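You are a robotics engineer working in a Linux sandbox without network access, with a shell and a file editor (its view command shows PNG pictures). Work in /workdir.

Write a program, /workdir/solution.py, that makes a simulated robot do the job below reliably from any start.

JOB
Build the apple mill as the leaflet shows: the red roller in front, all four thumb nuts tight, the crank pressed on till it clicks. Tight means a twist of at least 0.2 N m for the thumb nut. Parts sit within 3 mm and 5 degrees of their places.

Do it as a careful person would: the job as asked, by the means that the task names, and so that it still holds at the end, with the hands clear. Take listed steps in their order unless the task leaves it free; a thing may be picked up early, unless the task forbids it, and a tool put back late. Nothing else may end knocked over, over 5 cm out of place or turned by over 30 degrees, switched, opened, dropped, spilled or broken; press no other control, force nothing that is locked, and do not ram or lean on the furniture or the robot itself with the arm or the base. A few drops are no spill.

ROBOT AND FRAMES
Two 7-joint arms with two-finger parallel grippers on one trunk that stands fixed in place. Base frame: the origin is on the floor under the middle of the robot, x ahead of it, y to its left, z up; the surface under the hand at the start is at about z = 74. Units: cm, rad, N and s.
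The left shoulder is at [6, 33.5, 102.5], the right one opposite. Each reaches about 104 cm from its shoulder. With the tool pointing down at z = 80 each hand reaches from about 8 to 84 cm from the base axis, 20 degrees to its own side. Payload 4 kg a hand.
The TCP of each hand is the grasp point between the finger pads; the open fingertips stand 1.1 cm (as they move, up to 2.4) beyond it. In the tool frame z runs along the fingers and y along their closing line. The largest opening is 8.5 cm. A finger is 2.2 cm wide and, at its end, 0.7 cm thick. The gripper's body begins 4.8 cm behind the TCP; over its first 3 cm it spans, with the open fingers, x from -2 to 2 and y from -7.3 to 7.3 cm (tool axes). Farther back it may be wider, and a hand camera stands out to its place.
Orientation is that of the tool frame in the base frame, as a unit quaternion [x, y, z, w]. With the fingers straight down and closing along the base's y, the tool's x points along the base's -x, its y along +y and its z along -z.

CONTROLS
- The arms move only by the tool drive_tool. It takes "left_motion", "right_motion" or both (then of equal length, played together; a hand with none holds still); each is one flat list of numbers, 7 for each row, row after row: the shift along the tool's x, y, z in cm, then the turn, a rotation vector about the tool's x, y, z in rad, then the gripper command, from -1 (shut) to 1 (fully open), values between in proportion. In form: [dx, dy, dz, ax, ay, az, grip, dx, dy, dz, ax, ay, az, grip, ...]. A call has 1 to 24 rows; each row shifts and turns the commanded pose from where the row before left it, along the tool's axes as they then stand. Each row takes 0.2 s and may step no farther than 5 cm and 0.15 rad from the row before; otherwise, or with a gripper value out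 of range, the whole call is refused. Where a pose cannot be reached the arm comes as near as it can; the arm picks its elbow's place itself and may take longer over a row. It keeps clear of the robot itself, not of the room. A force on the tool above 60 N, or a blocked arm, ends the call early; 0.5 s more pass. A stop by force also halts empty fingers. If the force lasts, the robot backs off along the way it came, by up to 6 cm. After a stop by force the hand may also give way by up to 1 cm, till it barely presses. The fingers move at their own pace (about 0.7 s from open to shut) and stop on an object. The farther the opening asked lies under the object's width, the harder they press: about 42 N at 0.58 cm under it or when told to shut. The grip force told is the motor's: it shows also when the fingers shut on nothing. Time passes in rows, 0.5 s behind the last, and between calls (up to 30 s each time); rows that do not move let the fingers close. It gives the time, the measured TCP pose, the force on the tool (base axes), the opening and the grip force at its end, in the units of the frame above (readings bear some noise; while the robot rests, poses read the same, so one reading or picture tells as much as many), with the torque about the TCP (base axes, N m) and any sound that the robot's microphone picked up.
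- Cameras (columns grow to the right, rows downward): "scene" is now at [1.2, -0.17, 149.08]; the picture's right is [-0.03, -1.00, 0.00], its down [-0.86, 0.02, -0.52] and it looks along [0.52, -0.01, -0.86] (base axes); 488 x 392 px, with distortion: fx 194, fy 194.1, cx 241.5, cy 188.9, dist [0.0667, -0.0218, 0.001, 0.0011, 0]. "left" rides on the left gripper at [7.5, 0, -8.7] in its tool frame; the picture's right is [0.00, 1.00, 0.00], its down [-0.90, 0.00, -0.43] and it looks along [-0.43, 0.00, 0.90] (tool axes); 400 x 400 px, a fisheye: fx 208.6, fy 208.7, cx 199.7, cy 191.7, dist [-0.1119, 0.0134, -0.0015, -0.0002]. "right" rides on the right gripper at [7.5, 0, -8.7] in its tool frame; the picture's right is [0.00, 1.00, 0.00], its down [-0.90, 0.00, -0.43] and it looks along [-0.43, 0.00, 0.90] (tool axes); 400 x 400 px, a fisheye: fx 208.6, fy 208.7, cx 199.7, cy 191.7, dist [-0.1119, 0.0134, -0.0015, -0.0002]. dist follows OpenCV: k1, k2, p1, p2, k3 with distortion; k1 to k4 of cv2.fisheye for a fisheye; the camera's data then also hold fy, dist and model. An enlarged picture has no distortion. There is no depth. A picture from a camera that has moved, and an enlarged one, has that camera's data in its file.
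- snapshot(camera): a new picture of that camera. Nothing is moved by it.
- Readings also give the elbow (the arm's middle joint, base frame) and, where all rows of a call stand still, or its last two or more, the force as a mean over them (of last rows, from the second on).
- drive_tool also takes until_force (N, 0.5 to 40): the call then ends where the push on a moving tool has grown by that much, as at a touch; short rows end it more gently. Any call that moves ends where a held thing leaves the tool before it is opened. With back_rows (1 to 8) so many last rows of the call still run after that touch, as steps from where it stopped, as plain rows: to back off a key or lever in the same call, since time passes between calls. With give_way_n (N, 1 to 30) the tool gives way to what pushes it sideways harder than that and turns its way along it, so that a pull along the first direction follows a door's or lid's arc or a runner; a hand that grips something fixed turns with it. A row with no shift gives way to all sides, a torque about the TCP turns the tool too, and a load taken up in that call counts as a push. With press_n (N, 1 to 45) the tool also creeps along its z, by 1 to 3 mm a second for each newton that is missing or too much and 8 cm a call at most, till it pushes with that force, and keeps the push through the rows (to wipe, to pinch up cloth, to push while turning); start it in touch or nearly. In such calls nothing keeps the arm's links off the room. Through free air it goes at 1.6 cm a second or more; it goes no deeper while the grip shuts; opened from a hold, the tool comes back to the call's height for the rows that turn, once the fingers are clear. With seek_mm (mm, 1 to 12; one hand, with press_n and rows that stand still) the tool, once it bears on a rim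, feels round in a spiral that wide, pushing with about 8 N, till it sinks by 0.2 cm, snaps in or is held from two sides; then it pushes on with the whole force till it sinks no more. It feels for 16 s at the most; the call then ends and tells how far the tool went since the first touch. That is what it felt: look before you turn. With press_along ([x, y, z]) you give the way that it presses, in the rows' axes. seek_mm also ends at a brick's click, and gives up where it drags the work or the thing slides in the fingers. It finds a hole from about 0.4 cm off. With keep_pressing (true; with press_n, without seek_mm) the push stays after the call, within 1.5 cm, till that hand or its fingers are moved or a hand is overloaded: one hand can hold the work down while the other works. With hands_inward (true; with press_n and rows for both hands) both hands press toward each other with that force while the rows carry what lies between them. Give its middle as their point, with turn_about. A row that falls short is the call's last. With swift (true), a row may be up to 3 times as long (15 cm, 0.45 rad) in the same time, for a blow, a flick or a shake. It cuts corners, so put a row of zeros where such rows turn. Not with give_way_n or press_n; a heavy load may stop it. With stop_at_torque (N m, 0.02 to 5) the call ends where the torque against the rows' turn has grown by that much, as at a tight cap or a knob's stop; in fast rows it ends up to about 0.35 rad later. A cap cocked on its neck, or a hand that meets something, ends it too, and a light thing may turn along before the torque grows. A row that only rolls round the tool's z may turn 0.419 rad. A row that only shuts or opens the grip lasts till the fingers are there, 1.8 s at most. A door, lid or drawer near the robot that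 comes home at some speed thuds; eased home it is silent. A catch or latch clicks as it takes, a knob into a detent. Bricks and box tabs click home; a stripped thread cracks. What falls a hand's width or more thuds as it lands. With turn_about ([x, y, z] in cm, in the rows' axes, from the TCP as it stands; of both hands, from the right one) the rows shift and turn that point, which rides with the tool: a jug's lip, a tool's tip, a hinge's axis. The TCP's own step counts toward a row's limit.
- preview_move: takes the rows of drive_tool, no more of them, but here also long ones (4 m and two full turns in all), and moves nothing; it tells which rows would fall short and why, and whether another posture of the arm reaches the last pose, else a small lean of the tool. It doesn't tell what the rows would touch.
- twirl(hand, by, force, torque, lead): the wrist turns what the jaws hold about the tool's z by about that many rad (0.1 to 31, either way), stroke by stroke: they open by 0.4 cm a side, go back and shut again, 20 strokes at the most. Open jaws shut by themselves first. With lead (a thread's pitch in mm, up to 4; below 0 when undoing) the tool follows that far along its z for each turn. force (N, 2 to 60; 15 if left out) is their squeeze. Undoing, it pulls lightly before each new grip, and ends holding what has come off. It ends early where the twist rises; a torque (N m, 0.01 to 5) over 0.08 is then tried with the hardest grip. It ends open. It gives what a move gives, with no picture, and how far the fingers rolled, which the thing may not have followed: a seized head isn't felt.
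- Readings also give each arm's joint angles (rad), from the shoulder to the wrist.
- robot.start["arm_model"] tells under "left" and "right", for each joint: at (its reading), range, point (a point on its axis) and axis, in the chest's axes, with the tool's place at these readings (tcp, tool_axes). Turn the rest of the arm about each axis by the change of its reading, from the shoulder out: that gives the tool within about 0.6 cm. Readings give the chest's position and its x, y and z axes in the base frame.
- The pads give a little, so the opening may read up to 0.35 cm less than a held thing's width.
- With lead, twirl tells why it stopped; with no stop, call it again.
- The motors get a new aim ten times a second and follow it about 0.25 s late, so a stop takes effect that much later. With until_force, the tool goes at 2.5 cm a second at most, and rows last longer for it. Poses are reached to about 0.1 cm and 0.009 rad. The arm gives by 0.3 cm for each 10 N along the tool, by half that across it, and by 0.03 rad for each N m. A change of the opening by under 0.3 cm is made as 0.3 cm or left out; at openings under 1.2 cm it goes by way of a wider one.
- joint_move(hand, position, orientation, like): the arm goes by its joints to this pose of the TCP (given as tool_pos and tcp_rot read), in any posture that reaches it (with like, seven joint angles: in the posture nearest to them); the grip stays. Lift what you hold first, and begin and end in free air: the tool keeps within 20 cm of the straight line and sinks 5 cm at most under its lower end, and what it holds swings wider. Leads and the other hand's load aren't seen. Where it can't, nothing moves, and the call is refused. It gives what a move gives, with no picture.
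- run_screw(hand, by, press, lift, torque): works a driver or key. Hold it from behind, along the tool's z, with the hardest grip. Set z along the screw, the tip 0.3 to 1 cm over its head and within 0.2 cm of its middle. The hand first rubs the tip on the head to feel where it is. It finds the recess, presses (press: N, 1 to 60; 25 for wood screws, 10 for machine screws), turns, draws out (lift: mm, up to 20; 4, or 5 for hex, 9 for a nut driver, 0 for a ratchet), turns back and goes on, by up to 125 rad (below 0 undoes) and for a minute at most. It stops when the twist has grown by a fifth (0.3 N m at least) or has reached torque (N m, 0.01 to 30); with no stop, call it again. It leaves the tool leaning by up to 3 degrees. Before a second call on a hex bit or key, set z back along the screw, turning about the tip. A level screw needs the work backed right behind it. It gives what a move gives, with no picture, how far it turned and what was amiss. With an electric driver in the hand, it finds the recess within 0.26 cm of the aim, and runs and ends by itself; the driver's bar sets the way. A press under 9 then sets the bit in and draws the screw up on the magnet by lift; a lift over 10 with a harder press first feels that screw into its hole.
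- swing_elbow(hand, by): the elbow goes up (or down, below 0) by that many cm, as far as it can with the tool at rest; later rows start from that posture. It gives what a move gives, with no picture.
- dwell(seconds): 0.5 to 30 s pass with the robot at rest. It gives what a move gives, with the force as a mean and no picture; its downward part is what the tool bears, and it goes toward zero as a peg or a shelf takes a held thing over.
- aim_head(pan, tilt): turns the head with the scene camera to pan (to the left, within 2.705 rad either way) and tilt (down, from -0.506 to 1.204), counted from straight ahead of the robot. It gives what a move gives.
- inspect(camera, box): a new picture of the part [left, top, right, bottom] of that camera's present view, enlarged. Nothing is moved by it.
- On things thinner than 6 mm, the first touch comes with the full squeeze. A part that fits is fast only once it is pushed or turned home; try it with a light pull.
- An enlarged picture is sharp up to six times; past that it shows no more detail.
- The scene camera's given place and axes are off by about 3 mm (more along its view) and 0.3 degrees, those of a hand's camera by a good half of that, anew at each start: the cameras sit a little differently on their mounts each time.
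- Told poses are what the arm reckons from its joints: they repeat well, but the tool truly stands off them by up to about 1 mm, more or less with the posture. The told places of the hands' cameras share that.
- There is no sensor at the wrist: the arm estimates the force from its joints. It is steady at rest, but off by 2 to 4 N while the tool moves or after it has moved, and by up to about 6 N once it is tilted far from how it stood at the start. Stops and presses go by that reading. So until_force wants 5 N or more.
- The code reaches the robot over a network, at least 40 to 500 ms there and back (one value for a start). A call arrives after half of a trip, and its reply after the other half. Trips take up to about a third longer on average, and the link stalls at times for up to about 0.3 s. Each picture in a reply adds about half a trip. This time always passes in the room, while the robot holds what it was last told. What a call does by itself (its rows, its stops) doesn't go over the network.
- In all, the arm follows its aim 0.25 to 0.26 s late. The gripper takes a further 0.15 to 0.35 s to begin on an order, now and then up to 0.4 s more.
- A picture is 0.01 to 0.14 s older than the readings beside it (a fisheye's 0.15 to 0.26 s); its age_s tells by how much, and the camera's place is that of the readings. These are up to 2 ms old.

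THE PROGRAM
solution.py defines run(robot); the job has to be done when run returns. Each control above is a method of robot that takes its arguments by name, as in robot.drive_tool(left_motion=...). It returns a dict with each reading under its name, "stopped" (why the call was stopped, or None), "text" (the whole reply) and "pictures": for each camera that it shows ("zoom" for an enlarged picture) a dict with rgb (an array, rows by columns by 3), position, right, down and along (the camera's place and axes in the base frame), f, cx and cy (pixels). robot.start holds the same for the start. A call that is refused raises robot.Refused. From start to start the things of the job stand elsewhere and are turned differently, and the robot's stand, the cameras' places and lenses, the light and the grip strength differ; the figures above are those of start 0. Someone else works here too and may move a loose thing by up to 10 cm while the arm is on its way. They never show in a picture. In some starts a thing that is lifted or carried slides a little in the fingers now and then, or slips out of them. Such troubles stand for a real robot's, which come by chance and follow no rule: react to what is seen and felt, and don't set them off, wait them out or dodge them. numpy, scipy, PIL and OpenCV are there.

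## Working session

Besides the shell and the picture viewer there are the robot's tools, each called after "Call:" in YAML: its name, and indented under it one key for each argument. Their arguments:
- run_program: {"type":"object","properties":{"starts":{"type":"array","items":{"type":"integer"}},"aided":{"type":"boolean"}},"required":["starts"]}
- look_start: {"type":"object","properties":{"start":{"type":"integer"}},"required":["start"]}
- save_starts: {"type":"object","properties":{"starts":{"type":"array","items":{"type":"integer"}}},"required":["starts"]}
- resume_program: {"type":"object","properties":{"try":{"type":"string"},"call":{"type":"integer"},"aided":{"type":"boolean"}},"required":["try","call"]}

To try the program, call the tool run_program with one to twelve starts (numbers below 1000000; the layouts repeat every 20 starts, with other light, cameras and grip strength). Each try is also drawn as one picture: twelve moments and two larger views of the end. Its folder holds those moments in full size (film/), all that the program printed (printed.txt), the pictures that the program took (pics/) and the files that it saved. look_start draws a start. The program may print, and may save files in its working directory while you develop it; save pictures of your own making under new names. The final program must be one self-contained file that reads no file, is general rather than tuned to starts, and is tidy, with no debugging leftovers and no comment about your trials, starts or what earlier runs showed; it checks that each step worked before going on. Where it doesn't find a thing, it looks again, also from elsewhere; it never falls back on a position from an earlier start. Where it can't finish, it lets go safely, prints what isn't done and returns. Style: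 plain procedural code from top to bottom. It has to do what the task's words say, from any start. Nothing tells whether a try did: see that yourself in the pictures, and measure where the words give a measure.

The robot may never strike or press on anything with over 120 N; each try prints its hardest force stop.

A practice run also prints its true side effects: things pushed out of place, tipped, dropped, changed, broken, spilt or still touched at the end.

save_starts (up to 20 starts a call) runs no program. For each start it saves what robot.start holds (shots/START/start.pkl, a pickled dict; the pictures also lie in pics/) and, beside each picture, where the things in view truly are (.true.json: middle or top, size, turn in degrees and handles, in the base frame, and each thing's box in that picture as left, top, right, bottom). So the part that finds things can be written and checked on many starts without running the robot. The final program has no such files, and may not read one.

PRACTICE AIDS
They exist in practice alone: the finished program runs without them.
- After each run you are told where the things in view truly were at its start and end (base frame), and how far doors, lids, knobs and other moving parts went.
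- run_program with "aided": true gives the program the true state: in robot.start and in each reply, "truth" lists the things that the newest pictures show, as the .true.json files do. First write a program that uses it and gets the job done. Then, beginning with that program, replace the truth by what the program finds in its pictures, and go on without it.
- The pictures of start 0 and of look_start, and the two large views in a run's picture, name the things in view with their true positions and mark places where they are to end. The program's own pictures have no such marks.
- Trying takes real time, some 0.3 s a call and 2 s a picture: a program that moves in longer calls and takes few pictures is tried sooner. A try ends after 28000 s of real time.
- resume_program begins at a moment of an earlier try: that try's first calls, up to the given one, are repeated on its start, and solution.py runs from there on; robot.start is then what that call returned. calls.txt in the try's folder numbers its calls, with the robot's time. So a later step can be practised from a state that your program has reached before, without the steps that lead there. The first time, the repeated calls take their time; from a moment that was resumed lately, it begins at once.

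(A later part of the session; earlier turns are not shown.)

```bash
cd /workdir && cat src/30_fit* src/40_find*
```

```text
# ---------------------------------------------------------------- fitting shapes to pictures

def seen_edges(shape, T, view, blockers):
    """The unhidden edge points of a shape: own places, pixels and normals in the picture."""
    eye = view["T"][:3, 3]
    own, along = outline(shape, carry(inv(T), eye))
    points = carry(T, own)
    pixels = project(view, points)
    keep = np.flatnonzero(in_picture(view, pixels, 3))
    for other, at in [(shape, T)] + list(blockers) + view.get("blockers", []):
        keep = keep[~hidden(other, at, eye, points[keep])]
    tangent = unit(project(view, points[keep] + 0.01 * along[keep] @ T[:3, :3].T) - pixels[keep])
    return own[keep], pixels[keep], tangent[:, ::-1] * [1, -1]


def edge_profile(view, pixels, normals, reach):
    """Steps along each normal, and how fast the colour changes at each of them."""
    steps = np.arange(-reach - 1, reach + 1.01, 0.5)
    across = pixels[:, None] + steps[None, :, None] * normals[:, None]
    tangent = (normals[:, ::-1] * [1, -1])[:, None]
    colours = sum(colours_at(view["image"], across + k * tangent) for k in (-2, -1, 0, 1, 2)) / 5
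    return steps[1:-1], norm(colours[:, 2:] - colours[:, :-2], axis=2)


def edge_offsets(view, pixels, normals, reach):
    """How far along its normal each point's best edge lies, and a weight for it."""
    steps, slope = edge_profile(view, pixels, normals, reach)
    mid = slope[:, 1:-1]
    peak = (mid >= slope[:, :-2]) & (mid > slope[:, 2:]) & (mid > 2.0)
    worth = np.where(peak, np.sqrt(mid) * np.exp(-(steps[1:-1] / reach) ** 2), 0)
    k, i = worth.argmax(axis=1) + 1, np.arange(len(pixels))
    a, b, c = slope[i, k - 1], slope[i, k], slope[i, k + 1]
    found = worth.max(axis=1) > 0
    offset = steps[k] + 0.25 * (a - c) / np.minimum(a - 2 * b + c, -1e-6)
    return np.where(found, offset, reach), np.where(found, b ** 2 / (b ** 2 + 36), 0)


def fit(shape, T, views, slack, blockers=(), reaches=(8, 5, 3, 2, 2), axes=None, expected=None):
    """Pulls a shape's edges onto those in the pictures.

    slack holds the spread allowed about the expected pose, along and about the given axes (else the base's).
    Gives the pose, the share of its edges that are confirmed, and how many edge points were seen."""
    expected = T if expected is None else expected
    axes = pose(expected[:3, 3]) if axes is None else axes
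    inner = inv(axes) @ expected
    move, prior = as_move(inv(axes) @ T @ inv(inner)), 4.0 / np.square(slack)
    for reach in reaches:
        rates, offsets, weights = [], [], []
        for view in views:
            own, pixels, normals = seen_edges(shape, T, view, blockers)
            if len(own):
                offset, weight = edge_offsets(view, pixels, normals, reach)
                nudged = [project(view, carry(axes @ small_move(move + 1e-4 * e) @ inner, own)) for e in np.eye(6)]
                rates.append(np.column_stack([((p - pixels) * normals).sum(axis=1) / 1e-4 for p in nudged]))
                offsets.append(offset)
                weights.append(weight)
        if sum(map(len, offsets)) < 8:
            return T, 0.0, 0
        rate, offset, weight, step = np.vstack(rates), np.concatenate(offsets), np.concatenate(weights), np.zeros(6)
        for width in reach * np.array([1, 0.7, 0.5, 0.4, 0.35, 0.35]):
            w = weight / (1 + ((offset - rate @ step) / width) ** 2) ** 2
            step = np.linalg.solve(rate.T @ (rate * w[:, None]) + np.diag(prior), rate.T @ (w * offset) - prior * move)
        move = move + step
        T = axes @ small_move(move) @ inner
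    return T, float(np.mean(weight * (np.abs(offset - rate @ step) < 1.2))), len(offset)


def align(shape, T, view, turns, reach, blockers=()):
    """A coarse search over turns about the vertical and shifts of the picture; gives the best pose and score."""
    grid = np.arange(-reach, reach + 0.1, 1.5)
    shifts = np.stack(np.meshgrid(grid, grid), axis=-1).reshape(-1, 2)
    best = (T, 0.0)
    for turn in turns:
        turned = pose(T[:3, 3], turn) @ pose(-T[:3, 3]) @ T
        own, pixels, normals = seen_edges(shape, turned, view, blockers)
        if len(own) < 8:
            continue
        every = slice(None, None, len(own) // 250 + 1)
        steps, slope = edge_profile(view, pixels[every], normals[every], 1.5 * reach + 1)
        worth = cv2.GaussianBlur(slope ** 2 / (slope ** 2 + 36), (7, 1), 1.5)
        index = np.rint((normals[every] @ shifts.T - steps[0]) * 2).astype(int)
        scores = np.take_along_axis(worth, index, axis=1).mean(axis=0)
        if scores.max() > best[1]:
            middle = carry(turned, own).mean(axis=0)
            depth = (middle - view["T"][:3, 3]) @ view["T"][:3, 2]
            best = (shifted(turned, view["T"][:3, :2] @ shifts[scores.argmax()] * depth / view["f"]), scores.max())
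    return best
# ---------------------------------------------------------------- finding parts

def ramp(values, low, high):
    return np.clip((values - low) / (high - low), 0, 1)


def table_colour(view, middle):
    """The colour of the bare table in a picture."""
    grid = np.mgrid[-24:34:1.0, -58:58:1.0].reshape(2, -1).T
    pixels = project(view, np.column_stack([grid, np.zeros(len(grid))]) + middle)
    colours = np.log(colours_at(view["image"], pixels[in_picture(view, pixels)][None])[0] + 4)
    redness = colours[:, 0] - colours[:, 2]
    low, high = np.percentile(redness, [55, 90])
    return np.exp(np.median(colours[(redness >= low) & (redness <= high)], axis=0))


def colour_mask(view, colour):
    """How much each pixel looks like this colour, judged against the table's."""
    red, green, blue = np.log((view["image"] + 4) / view["table"]).transpose(2, 0, 1)
    warm, yellow = red - green, green - blue
    if colour == "green":
        return ramp(-warm, 0.33, 0.55)
    if colour == "red":
        return ramp(warm, 0.25, 0.5) * ramp(-yellow, -0.25, -0.05)
    if colour == "brass":
        return ramp(yellow, 0.2, 0.45)
    grey = ramp(-warm - yellow, 0.12, 0.3) * ramp(warm, -0.7, -0.55)
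    if colour == "bright":
        return grey * ramp(green, 0.0, 0.35)
    if colour == "dark":
        return np.maximum(grey * ramp(-green, -0.7, -0.4), ramp(-green, 0.9, 1.3) * ramp(-yellow, -0.15, 0))
    return grey


def paint(canvas, polygons):
    for polygon in polygons:
        hull = cv2.convexHull(np.clip(polygon * 8, -1e5, 1e5).astype(np.int32))
        cv2.fillConvexPoly(canvas, hull, 1.0, cv2.LINE_8, 3)
    return canvas


def patches_of(shape):
    return shape.get("patches") or [solid["corners"] for solid in shape["solids"]]


def covered(view, things):
    """The pixels that these things take up."""
    canvas = np.zeros(view["rgb"].shape[:2], np.float32)
    for shape, T in things:
        ahead = [c for c in (carry(T, solid["corners"]) for solid in shape["solids"])
                 if (carry(inv(view["T"]), c)[:, 2] > 0.5).any()]
        paint(canvas, [project(view, corners) for corners in ahead])
    return canvas


def colour_match(shape, T, view, mask, known):
    """The share of a shape's pixels that have its colour, less part of that share around it."""
    inside = paint(np.zeros_like(mask), [project(view, carry(T, patch)) for patch in patches_of(shape)])
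    width = int(0.5 * view["f"] / norm(T[:3, 3] - view["T"][:3, 3])) + 2
    whole = cv2.dilate(covered(view, [(shape, T)]), np.ones((3, 3), np.uint8))
    around = (cv2.dilate(whole, np.ones((2 * width + 1,) * 2, np.uint8)) - whole) * (1 - known)
    inside *= 1 - known
    return (mask * inside).sum() / (inside.sum() + 20) - 0.6 * (mask * around).sum() / (around.sum() + 20)


def silhouette_peaks(shape, rest, view, mask, middle, half, least=0.3):
    """Where on the table, and turned how, a resting shape covers the colour mask best."""
    scale = 3.0 if shape["radius"] < 4 else 2.0 if shape["radius"] < 9 else 1.0
    level, eye = middle[2] + shape["level"], view["T"][:3, 3]
    pad = int((shape["radius"] + 2.5) * scale)
    xs, ys = [c + np.arange(-int(h * scale) - pad, int(h * scale) + pad + 1) / scale for c, h in zip(middle, half)]
    grid = np.stack(np.broadcast_arrays(xs[None, :], ys[:, None], level), axis=-1)
    pixels = project(view, grid.reshape(-1, 3)).reshape(len(ys), len(xs), 2)
    flat = colours_at(cv2.GaussianBlur(mask, (0, 0), 1.0), pixels) * in_picture(view, pixels).astype(np.float32)
    period = shape["period"] if rest[2, 2] > 0.9 or rest[2, 2] < -0.9 else 360
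    turns = np.arange(0, max(period, 1), 30 if shape["radius"] < 4 else 7.5)
    scores = []
    for turn in turns:
        masks = []
        for patches in (patches_of(shape), [solid["corners"] for solid in shape["solids"]]):
            rays = [carry(pose(middle, turn) @ rest, patch) - eye for patch in patches]
            outlines = [(eye + ray * (level - eye[2]) / ray[:, 2:] - middle)[:, :2] * scale + pad for ray in rays]
            masks.append(paint(np.zeros((2 * pad + 1,) * 2, np.float32), outlines))
        inside, whole = masks[0], np.maximum(*masks)
        around = cv2.dilate(whole, np.ones((5, 5), np.uint8)) - whole
        scores.append(cv2.matchTemplate(flat, inside / inside.sum() - 0.8 * around / around.sum(), cv2.TM_CCORR))
    best, which = np.max(scores, axis=0), np.argmax(scores, axis=0)
    peaks = np.argwhere((best > least) & (best >= cv2.dilate(best, np.ones((7, 7), np.uint8))))
    peaks = sorted(peaks, key=lambda peak: -best[tuple(peak)])[:7]
    return [pose((xs[j + pad], ys[i + pad], middle[2]), turns[which[i, j]]) @ rest for i, j in peaks]


def onto_level(T, view, z):
    """The pose slid along the camera's ray till its origin has this height."""
    ray = T[:3, 3] - view["T"][:3, 3]
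    return shifted(T, ray * (z - T[2, 3]) / ray[2])


def settle_on_table(shape, T, view, mask, known, blockers):
    """Refines a rough resting pose; gives a score for the match, and the pose."""
    pixels_per_cm = view["f"] / norm(T[:3, 3] - view["T"][:3, 3])
    turns = np.arange(-24, 25, 8) if shape["radius"] < 4 else np.arange(-7.5, 8, 2.5)
    if shape["period"] == 0 and abs(T[2, 2]) > 0.9:
        turns = [0]
    start, _ = align(shape, T, view, turns, min(pixels_per_cm * (0.4 + 0.1 * shape["radius"]), 18), blockers)
    start = onto_level(start, view, T[2, 3])
    T, edges, _ = max((fit(shape, start, [view], (1, 1, 0.01, 1e-3, 1e-3, 0.3), blockers, reaches)
                       for reaches in ((5, 3, 2), (10, 8, 5, 3, 2))), key=lambda result: result[1])
    in_view = in_picture(view, project(view, carry(T, shape["skin"]))).mean()
    return edges * colour_match(shape, T, view, mask, known) * min(1.0, in_view / 0.8), T


def detect(kind, view, middle, half, blockers, rests=None, guesses=()):
    """The resting poses of a kind of part within half of middle in a picture, with scores, the best first."""
    shape = SHAPES[kind]
    known = covered(view, list(blockers) + view.get("blockers", []))
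    mask = colour_mask(view, shape["colour"]) * (1 - known)
    starts = [T for rest in rests or shape["rests"] for T in silhouette_peaks(shape, rest, view, mask, middle, half)]
    if kind == "pan":
        starts += [T @ pose(yaw=180) for T in starts]
    found = [settle_on_table(shape, T, view, mask, known, blockers) for T in starts + list(guesses)]
    return sorted(found, key=lambda item: -item[0])
```

```bash
cd /workdir && cat src/50_move* src/60_look*
```

```text
# ---------------------------------------------------------------- moving the arms

SIDE = {"left": 1, "right": -1}
OPEN = 8.5
DOWN = np.diag([-1.0, 1.0, -1.0, 1.0])
state = {}


class Mishap(Exception):
    """A step did not work; the message tells what was seen or felt."""


def begin(robot):
    state.clear()
    state.update(robot=robot, reply=robot.start, fixed=[], loose=[], built=[], mill=None, table=74.0, busy=None, lost=None)
    for hand in SIDE:
        lens = view_of(robot.start["pictures"][hand])
        arm = robot.start["arm_model"][hand]
        state[hand] = dict(aim=tool(hand), gap=OPEN, held=None, mill=None, lens=lens, correction=pose(),
                           mount=inv(tool(hand)) @ lens["T"], sense=-np.sign(np.dot(arm["axis"][6], arm["tool_axes"][2])),
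                           shoulder=np.add(robot.start["chest position"], arm["point"][1]))


def command(name, **arguments):
    reply = getattr(state["robot"], name)(**arguments)
    if "t" in reply:
        state["reply"] = reply
    return reply


def tool(hand):
    T = pose(state["reply"][hand + "_tool_pos"])
    T[:3, :3] = Rotation.from_quat(state["reply"][hand + "_tcp_rot"]).as_matrix()
    return T


def opening(hand):
    return state["reply"][hand + "_finger_gap"]


def force(hand):
    return np.array(state["reply"][hand + "_ft_force"])


def apart(a, b):
    """The distance and the angle between two poses."""
    move = as_move(inv(a) @ b)
    return norm(move[:3]), norm(move[3:])


def leg(start, goal, step=4.5, turn_step=0.14, turns=0):
    """Poses along a straight line: the tool's z swings the short way while it twists, with extra full turns."""
    axis = np.cross(start[:3, 2], goal[:3, 2])
    swing = unit(axis) * np.arctan2(norm(axis), start[:3, 2] @ goal[:3, 2])
    left_over = start[:3, :3].T @ Rotation.from_rotvec(-swing).as_matrix() @ goal[:3, :3]
    twist = np.arctan2(left_over[1, 0], left_over[0, 0]) + 2 * np.pi * turns
    n = int(max(norm(goal[:3, 3] - start[:3, 3]) / step, np.hypot(norm(swing), twist) / turn_step)) + 1
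    poses = []
    for s in np.arange(1, n + 1) / n:
        T = pose(start[:3, 3] + s * (goal[:3, 3] - start[:3, 3]))
        T[:3, :3] = Rotation.from_rotvec(s * swing).as_matrix() @ start[:3, :3] @ Rotation.from_rotvec(s * twist * UP).as_matrix()
        poses.append(T)
    return poses


def play(hand, poses, **options):
    """Drives through the poses; gives the last reply."""
    arm = state[hand]
    for first in range(0, len(poses), 24):
        rows = []
        for T in poses[first:first + 24]:
            rows += [float(v) for v in as_move(inv(arm["aim"]) @ T)] + [float(np.clip(2 * arm["gap"] / OPEN - 1, -1, 1))]
            arm["aim"] = T
        reply = command("drive_tool", **{hand + "_motion": rows}, **options)
        distance, angle = apart(arm["aim"], tool(hand))
        if "on the row's line" in reply["text"]:
            arm["aim"] = shifted(arm["aim"], (tool(hand) - arm["aim"])[:3, 3])
        elif reply["stopped"] or "press_n" in options or distance > 0.15 or angle > 0.01:
            arm["aim"] = tool(hand)
        check_hold(hand)
        if reply["stopped"] or distance > 2.0 or angle > 0.1:
            break
    return reply


def check_hold(hand):
    """Notes a held part as loose again if the fingers have lost it."""
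    held = state[hand]["held"]
    if held and ("left the tool" in str(state["reply"]["stopped"]) or opening(hand) < held["width"] / 2):
        state[hand]["held"] = None
        state["lost"] = dict(kind=held["kind"], T=tool(hand) @ held["T"])
        raise Mishap("the " + held["kind"] + " slipped out of the fingers")


def go(hand, goal, step=4.5, **options):
    return play(hand, leg(state[hand]["aim"], goal, step) + [goal], **options)


def settle(hand, goal, within=0.07):
    """Goes to a pose nearby and corrects by the readings."""
    for _ in range(3):
        go(hand, goal, 2.0)
        distance, angle = apart(goal, tool(hand))
        if distance < within and angle < 0.008:
            return
        state[hand]["aim"] = tool(hand)
    if distance > 0.4 or angle > 0.04:
        raise Mishap("the arm fell short")


def set_fingers(hand, gap):
    state[hand]["gap"] = gap
    play(hand, [state[hand]["aim"]])


def elbow_up(hand, T):
    """The places of the elbow and the wrist for a pose of the tool, with the elbow up."""
    shoulder, wrist = state[hand]["shoulder"], T[:3, 3] - 31.0 * T[:3, 2]
    distance, line = norm(wrist - shoulder), unit(wrist - shoulder)
    along = np.clip((42.1 ** 2 - 31.4 ** 2 + distance ** 2) / (2 * distance), -42, 42)
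    upward = np.array([0, 0.3 * SIDE[hand], 1])
    return shoulder + along * line + np.sqrt(42.1 ** 2 - along ** 2) * unit(upward - line * (upward @ line)), wrist


def posture(hand, T):
    """How far the wrist is from the shoulder, its bend, and the turn of the last joint."""
    elbow, wrist = elbow_up(hand, T)
    forearm = unit(wrist - elbow) @ T[:3, :3]
    return norm(wrist - state[hand]["shoulder"]), np.arccos(forearm[2]), np.arctan2(forearm[1], forearm[0])


def strain(hand, T):
    """0 for an easy pose, 1 or more for one that is out of reach."""
    distance, bend, turn = posture(hand, T)
    return max((28.0 - distance) / 3.0, (distance - 66.0) / 6.0, (bend - 1.7) / 0.3, (0.5 - bend) / 0.3,
               0.7 * (abs(turn) - 2.6) / 0.55, 0.0)


def obstacles(without=None):
    things = state["fixed"] + state["built"] + state["loose"]
    return [(SHAPES[thing["kind"]], thing["T"]) for thing in things if thing is not without]


def clearance(shape, T, things, limit):
    least = min(limit, carry(T, shape["corners"])[:, 2].min() - state["table"] + 0.25)
    for other, at in things:
        least = gap_between(shape, T, other, at, least)
    return least


def hand_clearance(T, gap, things, limit=1.5):
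    return clearance(gripper_shape(round(gap, 1)), T, things, limit)


def room_at(hand, T, things, limit):
    """The clearance of the hand and of what it holds."""
    held = state[hand]["held"]
    least = hand_clearance(T, max(opening(hand), state[hand]["gap"]), things, limit)
    return clearance(SHAPES[held["kind"]], T @ held["T"], things, least) if held else least


def route(hand, goal):
    """The lowest clear way to a pose, turning the way that the wrist can go; None if there is none."""
    start, things = state[hand]["aim"], obstacles()
    wanted = min(2.0, room_at(hand, start, things, 2.0), room_at(hand, goal, things, 2.0)) - 0.3
    lowest = max(start[2, 3], goal[2, 3])
    for height in [None] + list(lowest + np.arange(0, 36, 3.0)):
        a, b = [T if height is None else shifted(T, (height - T[2, 3]) * UP) for T in (start, goal)]
        ways = [leg(start, a) + leg(a, b, turns=turns) + leg(b, goal) for turns in (0, 1, -1)]
        now = state[hand]["sense"] * state["reply"][hand + "_joint angles"][6]
        ends = [np.unwrap([now] + [posture(hand, T)[2] for T in way])[-1] for way in ways]
        way = ways[int(np.argmin(np.abs(ends) + [0, 0.3, 0.3]))]
        fine = [T for p, q in zip([start] + way, way) for T in leg(p, q, 2.3)]
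        if all(24.8 < posture(hand, T)[0] < 72.5 for T in way[1:]) and all(room_at(hand, T, things, 2.0) > wanted for T in fine):
            return way
    return None


def raise_elbow(hand):
    """Keeps the elbow in the posture that the planning counts on."""
    if state["reply"][hand + "_elbow"][2] < elbow_up(hand, tool(hand))[0][2] - 5:
        command("swing_elbow", hand=hand, by=30.0)
        state[hand]["aim"] = tool(hand)


def parking(hand):
    return pose((25, 62 * SIDE[hand], 112), 140 * SIDE[hand]) @ DOWN


def untangle(hand):
    """Lifts the hand and takes the arm by its joints to the posture in which it parks."""
    arm, goal = state[hand], parking(hand)
    go(hand, shifted(arm["aim"], max(114 - arm["aim"][2, 3], 0) * UP))
    if tool(hand)[2, 3] > 108 and "parked joints" in arm:
        try:
            command("joint_move", hand=hand, position=goal[:3, 3].tolist(), like=arm["parked joints"],
                    orientation=Rotation.from_matrix(goal[:3, :3]).as_quat().tolist())
        except state["robot"].Refused:
            return
        arm["aim"] = tool(hand)
        check_hold(hand)


def travel(hand, goal):
    """Takes the hand to a pose through free air."""
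    for attempt in range(4):
        way = route(hand, goal)
        if way is None and attempt > 0:
            break
        if way is not None:
            if play(hand, way + [goal])["stopped"]:
                raise Mishap("the arm was stopped on its way")
            raise_elbow(hand)
            distance, angle = apart(goal, tool(hand))
            if distance < 1.5 and angle < 0.05:
                return settle(hand, goal, 0.15) if distance > 0.15 or angle > 0.01 else None
        if way is None or attempt > 0:
            untangle(hand)
    raise Mishap("the arm found no way")


def park(hand):
    if apart(parking(hand), tool(hand))[0] > 2:
        travel(hand, parking(hand))
        state[hand].setdefault("parked joints", [float(q) for q in state["reply"][hand + "_joint angles"]])


def take_over(hand):
    """Makes room for this hand by parking the other."""
    for other in SIDE:
        if other != hand:
            park(other)
    state["busy"] = hand
# ---------------------------------------------------------------- looking

WANTED = {"hopper": 1, "pan": 1, "red roller": 1, "white roller": 1, "crank": 1, "bar": 2, "block": 4, "nut": 4}


def mill(hand=None):
    """The frame's pose, as this hand reckons it."""
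    known = state[hand]["mill"] if hand else None
    return state["mill"] if known is None else known


def box_round(view, points):
    """A box of the picture's shape that takes in the points as far as the picture goes."""
    pixels = project(view, points)
    size = np.array(view["rgb"].shape[1::-1], float)
    low, high = np.clip(pixels.min(axis=0), 0, size), np.clip(pixels.max(axis=0), 0, size)
    half = size / 2 * np.clip(((high - low) / size).max(), 1 / 6, 0.66)
    middle = np.clip((low + high) / 2, half, size - half)
    return [int(v) for v in np.r_[middle - half, middle + half]]


def cube(middle, half):
    return middle + np.asarray(half) * (np.indices((2, 2, 2)).reshape(3, -1).T * 2 - 1)


def hand_view(hand, points):
    """An enlarged picture of these points from the hand's camera, with the tool's pose at that time."""
    arm = state[hand]
    play(hand, [arm["aim"]])
    box = box_round(dict(arm["lens"], T=tool(hand) @ arm["mount"]), points)
    view = view_of(command("inspect", camera=hand, box=box)["pictures"]["zoom"])
    view["tool"] = view["T"] @ inv(arm["mount"])
    view["T"] = view["T"] @ arm["correction"]
    view["blockers"] = [(gripper_shape(round(max(opening(hand), 0.0), 1))["sight"], view["tool"])]
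    return view


def looking_at(hand, point, distance, yaw, lean=0.0):
    """The tool pose that puts a point in the middle of the hand camera's picture."""
    T = pose(yaw=yaw, pitch=-lean) @ DOWN
    return shifted(T, point - carry(T @ state[hand]["mount"], distance * UP))


def scene_view(points):
    box = box_round(state["scene"], points)
    view = view_of(command("inspect", camera="scene", box=box)["pictures"]["zoom"])
    view["T"] = shifted(view["T"], state["scene shift"])
    return view


def best_of(found):
    return max(found, key=lambda item: item[0], default=(0.0, None))


def find_frame():
    """The frame's pose from the head camera, or None."""
    shape = SHAPES["frame"]
    for pan, tilt in ((0.0, 1.0), (0.25, 0.85), (-0.25, 0.85)):
        command("aim_head", pan=pan, tilt=tilt)
        wide = state["scene"] = view_of(command("snapshot", camera="scene")["pictures"]["scene"])
        state["scene shift"] = np.zeros(3)
        middle = np.array([50.0, 0.0, state["table"]])
        wide["table"] = table_colour(wide, middle)
        for rough in silhouette_peaks(shape, pose(), wide, colour_mask(wide, "green"), middle, (25, 35), 0.1)[:3]:
            view = scene_view(cube(rough[:3, 3] + 6 * UP, (16, 16, 7)))
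            T, _ = align(shape, rough, view, np.arange(0, 360, 4) - yaw_of(rough), 36)
            T = onto_level(T, view, state["table"])
            T, edges, _ = fit(shape, T, [view], (2, 2, 0.3, 1e-3, 1e-3, 0.1))
            if edges > 0.55:
                return T
    return None


def find_leaflet():
    """The leaflet stands behind the work; it is only wanted as something to keep clear of."""
    shape, wide = SHAPES["leaflet"], state["scene"]
    known = covered(wide, obstacles())
    mask = colour_mask(wide, "grey")
    found = []
    for x in np.arange(8, 32, 3.0):
        for y in np.arange(-40, 41, 3.0):
            T = mill() @ pose((x, y, 0))
            foot = [project(wide, carry(T, rectangle(*span, 0))) for span in ((0, 9, -21, 21), (-3, 9, -26, 26))]
            inside, whole = [paint(np.zeros_like(mask), [p]) * (1 - known) for p in foot]
            found.append(((mask * inside).sum() / (inside.sum() + 1) - (mask * (whole - inside)).sum() / (whole.sum() - inside.sum() + 1), T))
    rough = best_of(found)[1]
    view = scene_view(carry(rough, cube((9, 0, 12), (14, 27, 14))))
    found = []
    for back in np.arange(-4, 9, 1.5):
        T, _ = align(shape, rough @ pose((back, 0, 0)), view, np.arange(-16, 17, 2), 30, obstacles())
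        T, edges, _ = fit(shape, onto_level(T, view, rough[2, 3]), [view], (2, 2, 0.1, 1e-3, 1e-3, 0.1), obstacles())
        found.append((edges, T))
    return best_of(found)[1]


def calibrate(hand):
    """Looks at the frame from several sides to learn how the camera sits and where this arm reckons the frame."""
    arm, shape, sights = state[hand], SHAPES["frame"], []
    others = [(s, T) for s, T in obstacles() if s is not shape]
    for yaw, distance, lean in ((20, 40, 0), (90, 25, -10), (180, 34, -15), (270, 25, -10), (200, 22, -20)):
        try:
            travel(hand, looking_at(hand, carry(mill(), (0, 0, 9)), distance, SIDE[hand] * yaw, lean))
        except Mishap:
            continue
        view = hand_view(hand, carry(mill(), shape["corners"]))
        T, _ = align(shape, mill(), view, (-1, 0, 1), 21, others)
        T, edges, _ = fit(shape, T, [view], (1, 1, 1, 0.03, 0.03, 0.03), others)
        if edges > 0.5:
            arm.setdefault("table", table_colour(view, mill()[:3, 3]))
            sights.append((view["T"], inv(view["T"]) @ T @ pose(9 * UP)))

    def errors(x):
        frame = mill() @ small_move(x[6:]) @ pose(9 * UP)
        misfit = [as_move(inv(frame) @ camera @ small_move(x[:6]) @ seen) / np.repeat([0.03, 0.003], 3) for camera, seen in sights]
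        return np.concatenate(misfit + [x / np.array([0.2] * 3 + [0.003] * 3 + [2, 2, 1, 5e-4, 5e-4, 0.05])])

    if len(sights) < 2:
        raise Mishap("the " + hand + " hand's camera did not show the frame")
    x = least_squares(errors, np.zeros(12)).x
    arm["correction"], arm["mill"] = small_move(x[:6]), mill() @ small_move(x[6:])
    adopt_frame(arm["mill"])


def adopt_frame(T):
    """Takes a better pose of the frame, and shifts all that was seen together with it."""
    if not state["built"]:
        by = T[:3, 3] - state["mill"][:3, 3]
        state["scene shift"] = state["scene shift"] + by
        for thing in state["fixed"] + state["loose"]:
            thing["T"] = T if thing["kind"] == "frame" else shifted(thing["T"], by)
    state["mill"], state["table"] = T, T[2, 3]


def middle_of(thing):
    corners = SHAPES[thing["kind"]]["corners"]
    return carry(thing["T"], (corners.min(axis=0) + corners.max(axis=0)) / 2)


def missing(kind):
    return WANTED[kind] - sum(thing["kind"] == kind for thing in state["built"] + state["loose"])


def is_new(thing, instead_of=None):
    """Whether a find lies on the table and is none of the parts that are known already."""
    x, y, _ = carry(inv(mill()), thing["T"][:3, 3])
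    known = [other for other in state["loose"] if other is not instead_of]
    return -26 < x < 38 and abs(y) < 60 and all(norm(middle_of(thing) - middle_of(other)) > 2 for other in known)


def note_parts(views):
    """Adds the parts that these pictures show and that are not yet known; upright ones are the likelier."""
    for kind in WANTED:
        if missing(kind) > 0:
            found = [item for view in views for item in detect(kind, view, view["middle"], view["half"], obstacles())]
            for score, T in sorted(found, key=lambda item: -item[0] - 0.15 * (kind != "crank" and item[1][2, 2] > 0.9)):
                if score > 0.4 and missing(kind) > 0 and is_new(dict(kind=kind, T=T)):
                    state["loose"].append(dict(kind=kind, T=T))
                    note("found", kind, round(score, 2), six(T))


def find_rack(views):
    """The rack, by the red roller that lies in it, and the rollers in their slots."""
    red = best_of([item for view in views
                   for item in detect("red roller", view, view["middle"], view["half"], obstacles(), [pose(3.1 * UP)])])
    if red[0] < 0.4:
        return
    view = scene_view(cube(red[1][:3, 3], (13, 13, 3)))
    found = []
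    for slot in (-3.9, 3.9):
        T = pose(red[1][:3, 3] - 3.1 * UP, yaw_of(red[1])) @ pose((-slot, 0, 0))
        rollers = [(SHAPES["red roller"], red[1]), (SHAPES["white roller"], T @ pose((-slot, 0, 3.1)))]
        T, edges, _ = fit(SHAPES["rack"], T, [view], (0.5, 0.5, 0.01, 1e-3, 1e-3, 0.05), obstacles() + rollers)
        found.append((edges, (T, slot)))
    T, slot = best_of(found)[1]
    state["fixed"].append(dict(kind="rack", T=T))
    state["loose"] += [dict(kind="red roller", T=red[1], perched=True),
                       dict(kind="white roller", T=T @ pose((-slot, 0, 3.1)), perched=True)]


def survey():
    """With both arms aside, looks over the whole table with the head camera."""
    for hand in SIDE:
        park(hand)
    views = []
    for x in (-11, 19):
        for y in (-40, 0, 40):
            middle = carry(mill(), (x, y, 0))
            view = scene_view(cube(middle + 3 * UP, (19, 25, 3)))
            views.append(dict(view, middle=middle, half=(20, 26), table=table_colour(view, mill()[:3, 3])))
    if not any(thing["kind"] == "rack" for thing in state["fixed"]):
        find_rack(views)
    note_parts(views)


def look_over(spot):
    """Looks straight down on a spot of the table with the hand that gets there best, and notes what lies there."""
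    options = []
    for hand in SIDE:
        for yaw in range(0, 360, 45):
            T = looking_at(hand, spot, 38, yaw, -20)
            cost = 3 * strain(hand, T) + 0.2 * apart(T, tool(hand))[1] + 0.5 * (hand != state["busy"])
            if strain(hand, T) < 1 and hand_clearance(T, OPEN, obstacles(), 2.0) >= 2.0:
                options.append((-cost, (hand, T)))
    if options:
        hand, T = best_of(options)[1]
        take_over(hand)
        state[hand]["gap"] = OPEN
        travel(hand, T)
        view = hand_view(hand, cube(spot, (18, 18, 0)))
        show(view, obstacles(), "over")
        note_parts([dict(view, middle=spot, half=(18, 18), table=table_colour(view, spot))])


def search(kind, near):
    """Looks for a kind of part until none is missing: near a point, with the head, then all over with the hands."""
    near = np.r_[near[:2], state["table"]]
    spots = [carry(mill(), (x, y, 0)) for x in (-12, 16) for y in (-48, -24, 0, 24, 48)]
    look_over(near)
    if missing(kind) > 0:
        survey()
    for spot in sorted(spots, key=lambda spot: norm(spot - near)):
        if missing(kind) > 0:
            look_over(spot)
```

```bash
cd /workdir && cat src/70_grip* src/80_place* src/90_job*
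```

```text
# ---------------------------------------------------------------- picking up

X, Y = np.eye(3)[:2]
PINCHES = {"pan": [((-9.3, 0, 3.3), Y, 2.2)], "hopper": [((0, 0, 8.2), X, 1.4)],
           "block": [((0, 0, 1.3), Y, 1.6), ((0, 0, 1.3), X, 2.4), ((0, 0, 1.3), UP, 2.6)],
           "white roller": [((0, 0, -0.4), X, 4.5)], "red roller": [((0, 0, -0.4), X, 4.5)],
           "bar": [((0, 0, 0.4), Y, 2.2), ((2.5, 0, 0.4), UP, 0.8), ((-2.5, 0, 0.4), UP, 0.8)],
           "nut": [((0, 0, 1.05), pose(yaw=yaw)[:3, 0], 2.65) for yaw in (0, 45, 90, 135)] + [((0, 0, 0.83), UP, 1.7)],
           "crank": [((0, -1.3, 0), UP, 2.6), ((0, -2.0, 0), X, 2.6), ((0, -1.2, 0), Y, 2.4)]}


def grip(tip, yaw, pitch, width, cost=0.0):
    """A way to hold a part: the tool's pose in the part's axes, with the fingertips at tip."""
    return dict(T=pose(tip, yaw, pitch) @ DOWN @ pose(-fingertip(width) * UP), width=width, cost=cost)


def grips_for(thing):
    kind = thing["kind"]
    if kind == "pan":
        return [grip((-9.3, 0, 2.6), yaw, sense * lean, 2.2, lean / 100)
                for yaw, sense in ((0, -1), (180, 1)) for lean in (15, 25)]
    if kind == "block":
        return [grip((0, 0, 1.55 + abs(pitch) / 60), yaw, pitch, width, abs(pitch) / 30 + (width > 2))
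                for yaw, width in ((0, 1.6), (180, 1.6), (90, 2.4), (270, 2.4)) for pitch in (0, 15, -15)]
    if "roller" in kind:
        return [grip((0, 0, -1.0), yaw, pitch, 4.5, abs(pitch) / 30) for yaw in (90, 270) for pitch in (0, 15, -15)]
    if kind == "bar":
        return [grip((0, 0, 0.95), yaw, 0, 0.8) for yaw in (90, 270)]
    if kind == "nut":
        return [grip((0, 0, 0.55), yaw, 0, 2.65) for yaw in range(0, 360, 30)]
    if kind == "hopper":
        return [grip((0, 0, 7.6), yaw, pitch, 1.4, abs(pitch) / 30) for yaw in (90, 270) for pitch in (0, 15, -15)]


def rough_grips(thing):
    """Ways to take a part however it lies, with the fingers closing level; they do not serve to put it in."""
    grips = []
    for point, closing, width in PINCHES[thing["kind"]]:
        line = thing["T"][:3, :3] @ closing
        heading = np.degrees(np.arctan2(line[1], line[0]))
        for yaw in (heading - 90, heading + 90) if abs(line[2]) < 0.25 else ():
            for pitch in (0, 15, -15, 30, -30, 40, -40, 50, -50):
                tip = carry(thing["T"], point) + 0.6 * pose(yaw=yaw, pitch=pitch)[:3, :3] @ -UP
                tip[2] = max(tip[2], state["table"] + 0.25 + 1.1 * abs(np.sin(np.radians(pitch))))
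                way = grip(tip, yaw, pitch, width, abs(pitch) / 60)
                grips.append(dict(way, T=inv(thing["T"]) @ way["T"]))
    return grips


def backed_off(T, by):
    return T @ pose(-by * UP)


def choose_grip(thing, grips, goals):
    """The best hand, grip, opening and goal for taking a part to one of the goals, or None.

    A goal is a cost and a pose in the frame's axes."""
    around, options = obstacles(thing), []
    for way in grips:
        pick = thing["T"] @ way["T"]
        reach = {hand: max(strain(hand, backed_off(pick, by)) for by in (0, 8)) for hand in SIDE}
        puts = [(cost, goal, mill() @ goal @ way["T"]) for cost, goal in goals]
        puts = [(cost, goal, put) for cost, goal, put in puts if put[2, 2] < -0.45]
        if min(reach.values()) >= 1 or pick[2, 2] > -0.45 or not puts:
            continue
        rooms = [(min(hand_clearance(backed_off(pick, by), gap, around, 1.0) for gap in (way["width"], wide) for by in (0, 3, 7))
                  + 0.1 * (wide - way["width"]), wide) for wide in way["width"] + np.array([2.4, 1.6, 1.0])]
        room, wide = max(rooms)
        for goal_cost, goal, put in puts if room > 0.4 else []:
            room_there = min(hand_clearance(put, gap, around, 0.6) for gap in (way["width"], way["width"] + 0.9))
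            for hand in SIDE:
                effort = max(reach[hand], strain(hand, put), strain(hand, backed_off(put, 6)))
                if effort < 1 and room_there > 0.05:
                    cost = way["cost"] + goal_cost + 4 * effort ** 2 - 2 * room - 2 * room_there
                    cost += 0.13 * apart(pick, put)[1] + 0.5 * (hand != state["busy"]) - 0.01 * SIDE[hand] * (pick + put)[1, 3]
                    options.append((-cost, dict(way, hand=hand, wide=wide, goal=goal, cost=cost)))
    return best_of(options)[1]


def twins(kind, T):
    """The poses that look the same as this one."""
    period = SHAPES[kind]["period"] or 90
    return [T @ pose(yaw=turn) for turn in range(0, 360, period)]


def nearest_twin(kind, T, like):
    if SHAPES[kind]["period"] == 0:
        return T @ pose(yaw=yaw_of(inv(T) @ like))
    return min(twins(kind, T), key=lambda twin: apart(twin, like)[1])


def free_spot(kind, near, without=None):
    """A place on the table, in the frame's axes, with room round it for a part and a hand."""
    taken = np.vstack([carry(inv(mill()) @ T, shape["skin"]) for shape, T in obstacles(without)])
    near, radius, spots = carry(inv(mill()), near), SHAPES[kind]["radius"], []
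    for x in np.arange(-20 + radius, 24, 2.0):
        for y in np.arange(-54 + radius, 55 - radius, 2.0):
            room = (norm(taken[:, :2] - (x, y), axis=1) - np.minimum(taken[:, 2], 9.0)).min() - radius
            effort = min(strain(hand, mill() @ pose((x, y, 3)) @ DOWN) for hand in SIDE)
            spots.append((min(room, 4.0) - 0.06 * norm(near[:2] - (x, y)) - 5 * effort, np.array([x, y, 0])))
    return best_of(spots)[1]


def resting_goals(kind, spot):
    """The ways to lay a part on a spot, the handier ones at less cost."""
    return [(3.0 * rank, twin) for rank, rest in enumerate(SHAPES[kind]["rests"][:3])
            for yaw in range(0, 360, 45) for twin in twins(kind, pose(spot + 0.15 * UP, yaw) @ rest)[:2]]


def plan_for(thing, goals):
    """A plan to take a part to its place or, failing that, to where and how it can be gripped better."""
    plan = choose_grip(thing, grips_for(thing), goals)
    if plan is None:
        spot = free_spot(thing["kind"], thing["T"][:3, 3], thing)
        plan = choose_grip(thing, rough_grips(thing), resting_goals(thing["kind"], spot))
        return plan and dict(plan, aside=True)
    return dict(plan, aside=False)


def forget(thing):
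    state["loose"] = [other for other in state["loose"] if other is not thing]


def look_again(hand, thing):
    """Measures a part anew from close by; tells whether it is there."""
    kind, others = thing["kind"], obstacles(thing)
    shape, was = SHAPES[kind], thing["T"]
    view = hand_view(hand, cube(middle_of(thing), np.array([2, 2, 0]) + shape["size"].max() / 2))
    view["table"] = state[hand]["table"]
    ground = np.r_[was[:2, 3], mill(hand)[2, 3]]
    if thing.get("perched"):
        T, _ = align(shape, was, view, (-1, 0, 1), 12, others)
        T, score, _ = fit(shape, onto_level(T, view, was[2, 3]), [view], (0.3, 0.3, 0.03, 0.003, 0.003, 0.02), others)
        found = [(score - 0.1, T)]
    else:
        found = detect(kind, view, ground, (2.0, 2.0), others, guesses=[shifted(was, (ground[2] - state["table"]) * UP)])
    score, T = best_of([(score, T) for score, T in found if is_new(dict(kind=kind, T=T), thing)])
    note("look", kind, np.array([f[0] for f in found[:4]]), None if T is None else six(nearest_twin(kind, T, was) @ inv(was) @ pose(was[:3, 3])) - np.r_[was[:3, 3], 0, 0, 0])
    show(view, [(shape, was if T is None else T)], "look " + kind)
    if score > 0.35:
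        thing["T"] = nearest_twin(kind, T, was)
    return score > 0.35


def pick_up(thing, goals):
    """Goes to a part, looks, grips and lifts it."""
    kind = thing["kind"]
    for _ in range(3):
        plan = plan_for(thing, goals)
        if plan is None:
            state["lost"] = thing
            raise Mishap("there is no way to grip the " + kind)
        hand, was = plan["hand"], thing["T"]
        arm = state[hand]
        note("plan", kind, hand, "aside" if plan["aside"] else "", six(plan["T"]), plan["wide"], round(plan["cost"], 1))
        take_over(hand)
        above = backed_off(was @ plan["T"], 8)
        arm["gap"] = OPEN if hand_clearance(above, OPEN, obstacles()) > 1.4 else plan["wide"]
        travel(hand, above)
        if not look_again(hand, thing):
            state["lost"] = thing
            raise Mishap("the " + kind + " is not where it was")
        distance, angle = apart(was, thing["T"])
        if distance < 0.8 and angle < 0.15:
            break
    else:
        raise Mishap("the looks at the " + kind + " do not agree")
    pick = thing["T"] @ plan["T"]
    arm["gap"] = plan["wide"]
    settle(hand, backed_off(pick, 7.0), 0.12)
    if go(hand, pick, 0.5, until_force=8.0)["stopped"] or apart(pick, tool(hand))[0] > 0.4:
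        raise Mishap("the fingers did not get down to the " + kind)
    set_fingers(hand, 0.0)
    note("gripped", opening(hand), plan["width"], six(inv(pick) @ tool(hand)))
    if abs(opening(hand) - plan["width"]) > 0.3:
        set_fingers(hand, plan["wide"])
        raise Mishap("the fingers did not close on the " + kind + " as meant")
    taken = inv(tool(hand)) @ thing["T"]
    taken[1, 3] = inv(plan["T"])[1, 3]
    arm["held"] = dict(plan, kind=kind, T=taken, taken=taken, lay=inv(mill(hand)) @ thing["T"])
    forget(thing)
    go(hand, shifted(pick, 4.0 * UP), 1.0)


def release(hand):
    arm = state[hand]
    width, arm["held"] = arm["held"]["width"], None
    set_fingers(hand, width + 0.9)
    go(hand, backed_off(arm["aim"], 7), 1.5)


def set_aside(hand, goal):
    """Lays the held part on the table at a pose in the frame's axes."""
    held = state[hand]["held"]
    put = mill(hand) @ goal @ inv(held["T"])
    travel(hand, shifted(put, 2.0 * UP))
    go(hand, shifted(put, -0.8 * UP), 0.25, until_force=6.0)
    release(hand)
    state["loose"].append(dict(kind=held["kind"], T=shifted(mill() @ goal, -0.15 * UP)))
# ---------------------------------------------------------------- putting in

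def see_held(hand, goal):
    """One picture of the held part and the frame: renews both poses."""
    arm = state[hand]
    held, frame = arm["held"], SHAPES["frame"]
    shape = SHAPES[held["kind"]]
    points = np.vstack([carry(T, shape["corners"]) for T in (tool(hand) @ held["T"], goal)] + [cube(goal[:3, 3], (4.5, 4.5, 1))])
    view = hand_view(hand, points)
    T, built = view["tool"] @ held["T"], [(s, at) for s, at in obstacles() if s is not frame]
    part, edges, n = fit(shape, T, [view], (0.15, 0.05, 0.03, 0.01, 0.03, 0.02), obstacles(), (14, 8, 5, 3, 2, 2),
                         view["tool"], view["tool"] @ held["taken"])
    held["T"] = inv(view["tool"]) @ part
    seen, frame_edges, m = fit(frame, mill(hand), [view], (0.08, 0.08, 0.03, 0.001, 0.001, 0.002), built + [(shape, part)],
                               axes=pose(goal[:3, 3]))
    note("held", round(edges, 2), n, six(held["T"] @ inv(held["taken"])), "frame", round(frame_edges, 2), m, carry(seen @ inv(mill(hand)), goal[:3, 3]) - goal[:3, 3], round(yaw_of(seen) - yaw_of(mill(hand)), 2))
    show(view, [(shape, part), (frame, seen)], "held " + held["kind"])
    arm["seen"] = seen


def tool_for(hand, place):
    """The tool's pose that has the held part at this pose in the frame's axes."""
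    return state[hand]["seen"] @ place @ inv(state[hand]["held"]["T"])


def part_at(hand):
    """The held part's pose in the frame's axes."""
    return inv(state[hand]["seen"]) @ tool(hand) @ state[hand]["held"]["T"]


def line_up(hand, place):
    """Brings the held part to a pose in free air, by pictures."""
    state[hand]["seen"] = mill(hand)
    travel(hand, tool_for(hand, place))
    for _ in range(2):
        see_held(hand, mill(hand) @ place)
        distance, angle = apart(part_at(hand), place)
        note("off", six(inv(place) @ part_at(hand)))
        settle(hand, tool_for(hand, place))
        if distance < 0.15 and angle < 0.015:
            break


def short_of(hand, place, way):
    return (place - part_at(hand))[:3, 3] @ way


def press(hand, way, newtons, **options):
    """Pushes along a direction of the frame's axes."""
    along = tool(hand)[:3, :3].T @ mill(hand)[:3, :3] @ way
    play(hand, [state[hand]["aim"]] * 2, press_n=newtons, press_along=[float(v) for v in along], **options)


def feel_home(hand, place, way):
    """Moves the held part along a direction into its place, feeling for the way in if it meets a rim."""
    go(hand, tool_for(hand, shifted(place, 0.4 * way)), 0.2, until_force=7.0)
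    note("down", six(inv(place) @ part_at(hand)), force(hand))
    if short_of(hand, place, way) > 0.25:
        press(hand, way, 10.0, seek_mm=3.0)
        note("seek", six(inv(place) @ part_at(hand)), force(hand))
    if short_of(hand, place, way) > 0.25:
        raise Mishap("the " + state[hand]["held"]["kind"] + " did not go home")


def check_place(hand):
    thing = state["built"][-1]
    shape = SHAPES[thing["kind"]]
    view = hand_view(hand, cube(middle_of(thing), shape["size"] / 2 + 3))
    T, edges, n = fit(shape, thing["T"], [view], (0.1, 0.1, 0.3, 0.03, 0.03, 0.03), obstacles(thing))
    note("placed", thing["kind"], round(edges, 2), n, six(inv(thing["T"]) @ T))
    show(view, [(shape, T)] + obstacles(thing), "placed " + thing["kind"])


def slide_in_pan(hand, place):
    line_up(hand, shifted(place, (-4, 0, 11.5)))
    if go(hand, tool_for(hand, shifted(place, (-4, 0, 0.35))), 1.0, until_force=8.0)["stopped"]:
        raise Mishap("the pan met something between the walls")
    go(hand, tool_for(hand, shifted(place, (0.6, 0, 0.25))), 0.3, until_force=6.0)
    note("slid", six(inv(place) @ part_at(hand)), force(hand))
    if short_of(hand, place, np.array([1, 0, 0])) > 0.25:
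        raise Mishap("the pan did not reach its stop")
    go(hand, shifted(state[hand]["aim"], -1.0 * UP), 0.15, until_force=6.0)


def put_in(hand):
    held = state[hand]["held"]
    kind, place = held["kind"], held["goal"]
    if kind == "pan":
        slide_in_pan(hand, place)
    else:
        line_up(hand, shifted(place, HOVER[kind] * UP))
        feel_home(hand, place, -UP)
    release(hand)
    state["built"].append(dict(kind=kind, T=mill(hand) @ place))
    check_place(hand)
# ---------------------------------------------------------------- the job

HOVER = {"block": 1.8, "white roller": 1.8, "red roller": 1.8, "bar": 2.5, "nut": 1.8, "hopper": 1.8}
STEPS = ([("pan", (0.1, 0, 0.8))]
         + [("block", (x, y, 9.7)) for x in (2.6, -2.6) for y in (6.4, -6.4)]
         + [("white roller", (2.6, 0, 11.6)), ("red roller", (-2.6, 0, 11.6))]
         + [("bar", (0, y, 12.3)) for y in (6.4, -6.4)]
         + [("nut", (x, y, 13.1)) for x, y in ((6.2, 6.4), (-6.2, -6.4), (-6.2, 6.4), (6.2, -6.4))]
         + [("hopper", (0, 0, 13.1)), ("crank", (-2.6, -8.5, 11.6))])


def goals_for(kind, at):
    """The poses in the frame's axes that will do for a part."""
    if kind == "red roller":
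        return [(abs(abs(pitch) - 45) / 30, pose(at, pitch=pitch)) for pitch in (-60, -45, -30, 30, 45, 60)]
    return [(0.0, twin) for twin in twins(kind, pose(at))]


def prepare():
    """Finds the frame and the parts, and learns how the hands' cameras sit."""
    for hand in SIDE:
        park(hand)
    state["mill"] = find_frame()
    state["fixed"].append(dict(kind="frame", T=state["mill"]))
    state["fixed"].append(dict(kind="leaflet", T=find_leaflet()))
    survey()
    for hand in ("right", "left"):
        take_over(hand)
        calibrate(hand)
    for kind in WANTED:
        if missing(kind) > 0:
            search(kind, carry(mill(), (15, 0, 0)))
    note("frame", six(mill("left")), six(mill("right")), {k: missing(k) for k in WANTED if missing(k)})


def back_out():
    """After a mishap, takes the hand a little way out of the work."""
    hand = state["busy"]
    arm = state[hand]
    if arm["held"]:
        go(hand, shifted(arm["aim"], 2.5 * UP), 1.0)
    elif hand_clearance(arm["aim"], arm["gap"], obstacles(), 4.0) < 4.0:
        go(hand, backed_off(arm["aim"], 6), 1.5)


def fetch(kind, goals):
    """Picks up the handiest part of a kind, after looking for any that has gone missing."""
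    lost, state["lost"] = state["lost"], None
    if lost:
        forget(lost)
        search(lost["kind"], middle_of(lost))
    if not any(thing["kind"] == kind for thing in state["loose"]) and not lost:
        search(kind, mill()[:3, 3])
    things = [thing for thing in state["loose"] if thing["kind"] == kind]
    if not things:
        raise Mishap("no " + kind + " is in sight")
    plans = [choose_grip(thing, grips_for(thing), goals) for thing in things] if len(things) > 1 else [None]
    pick_up(things[int(np.argmin([plan["cost"] if plan else np.inf for plan in plans]))], goals)


def install(kind, at):
    """Gets one part into its place; tells whether that worked."""
    troubled = False
    for _ in range(10):
        try:
            if troubled:
                troubled = False
                back_out()
            if not state[state["busy"]]["held"]:
                fetch(kind, goals_for(kind, at))
            hand = state["busy"]
            if state[hand]["held"]["aside"]:
                set_aside(hand, state[hand]["held"]["goal"])
            else:
                put_in(hand)
                return True
        except Mishap as mishap:
            note("MISHAP", mishap)
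            troubled = True
    return False
```

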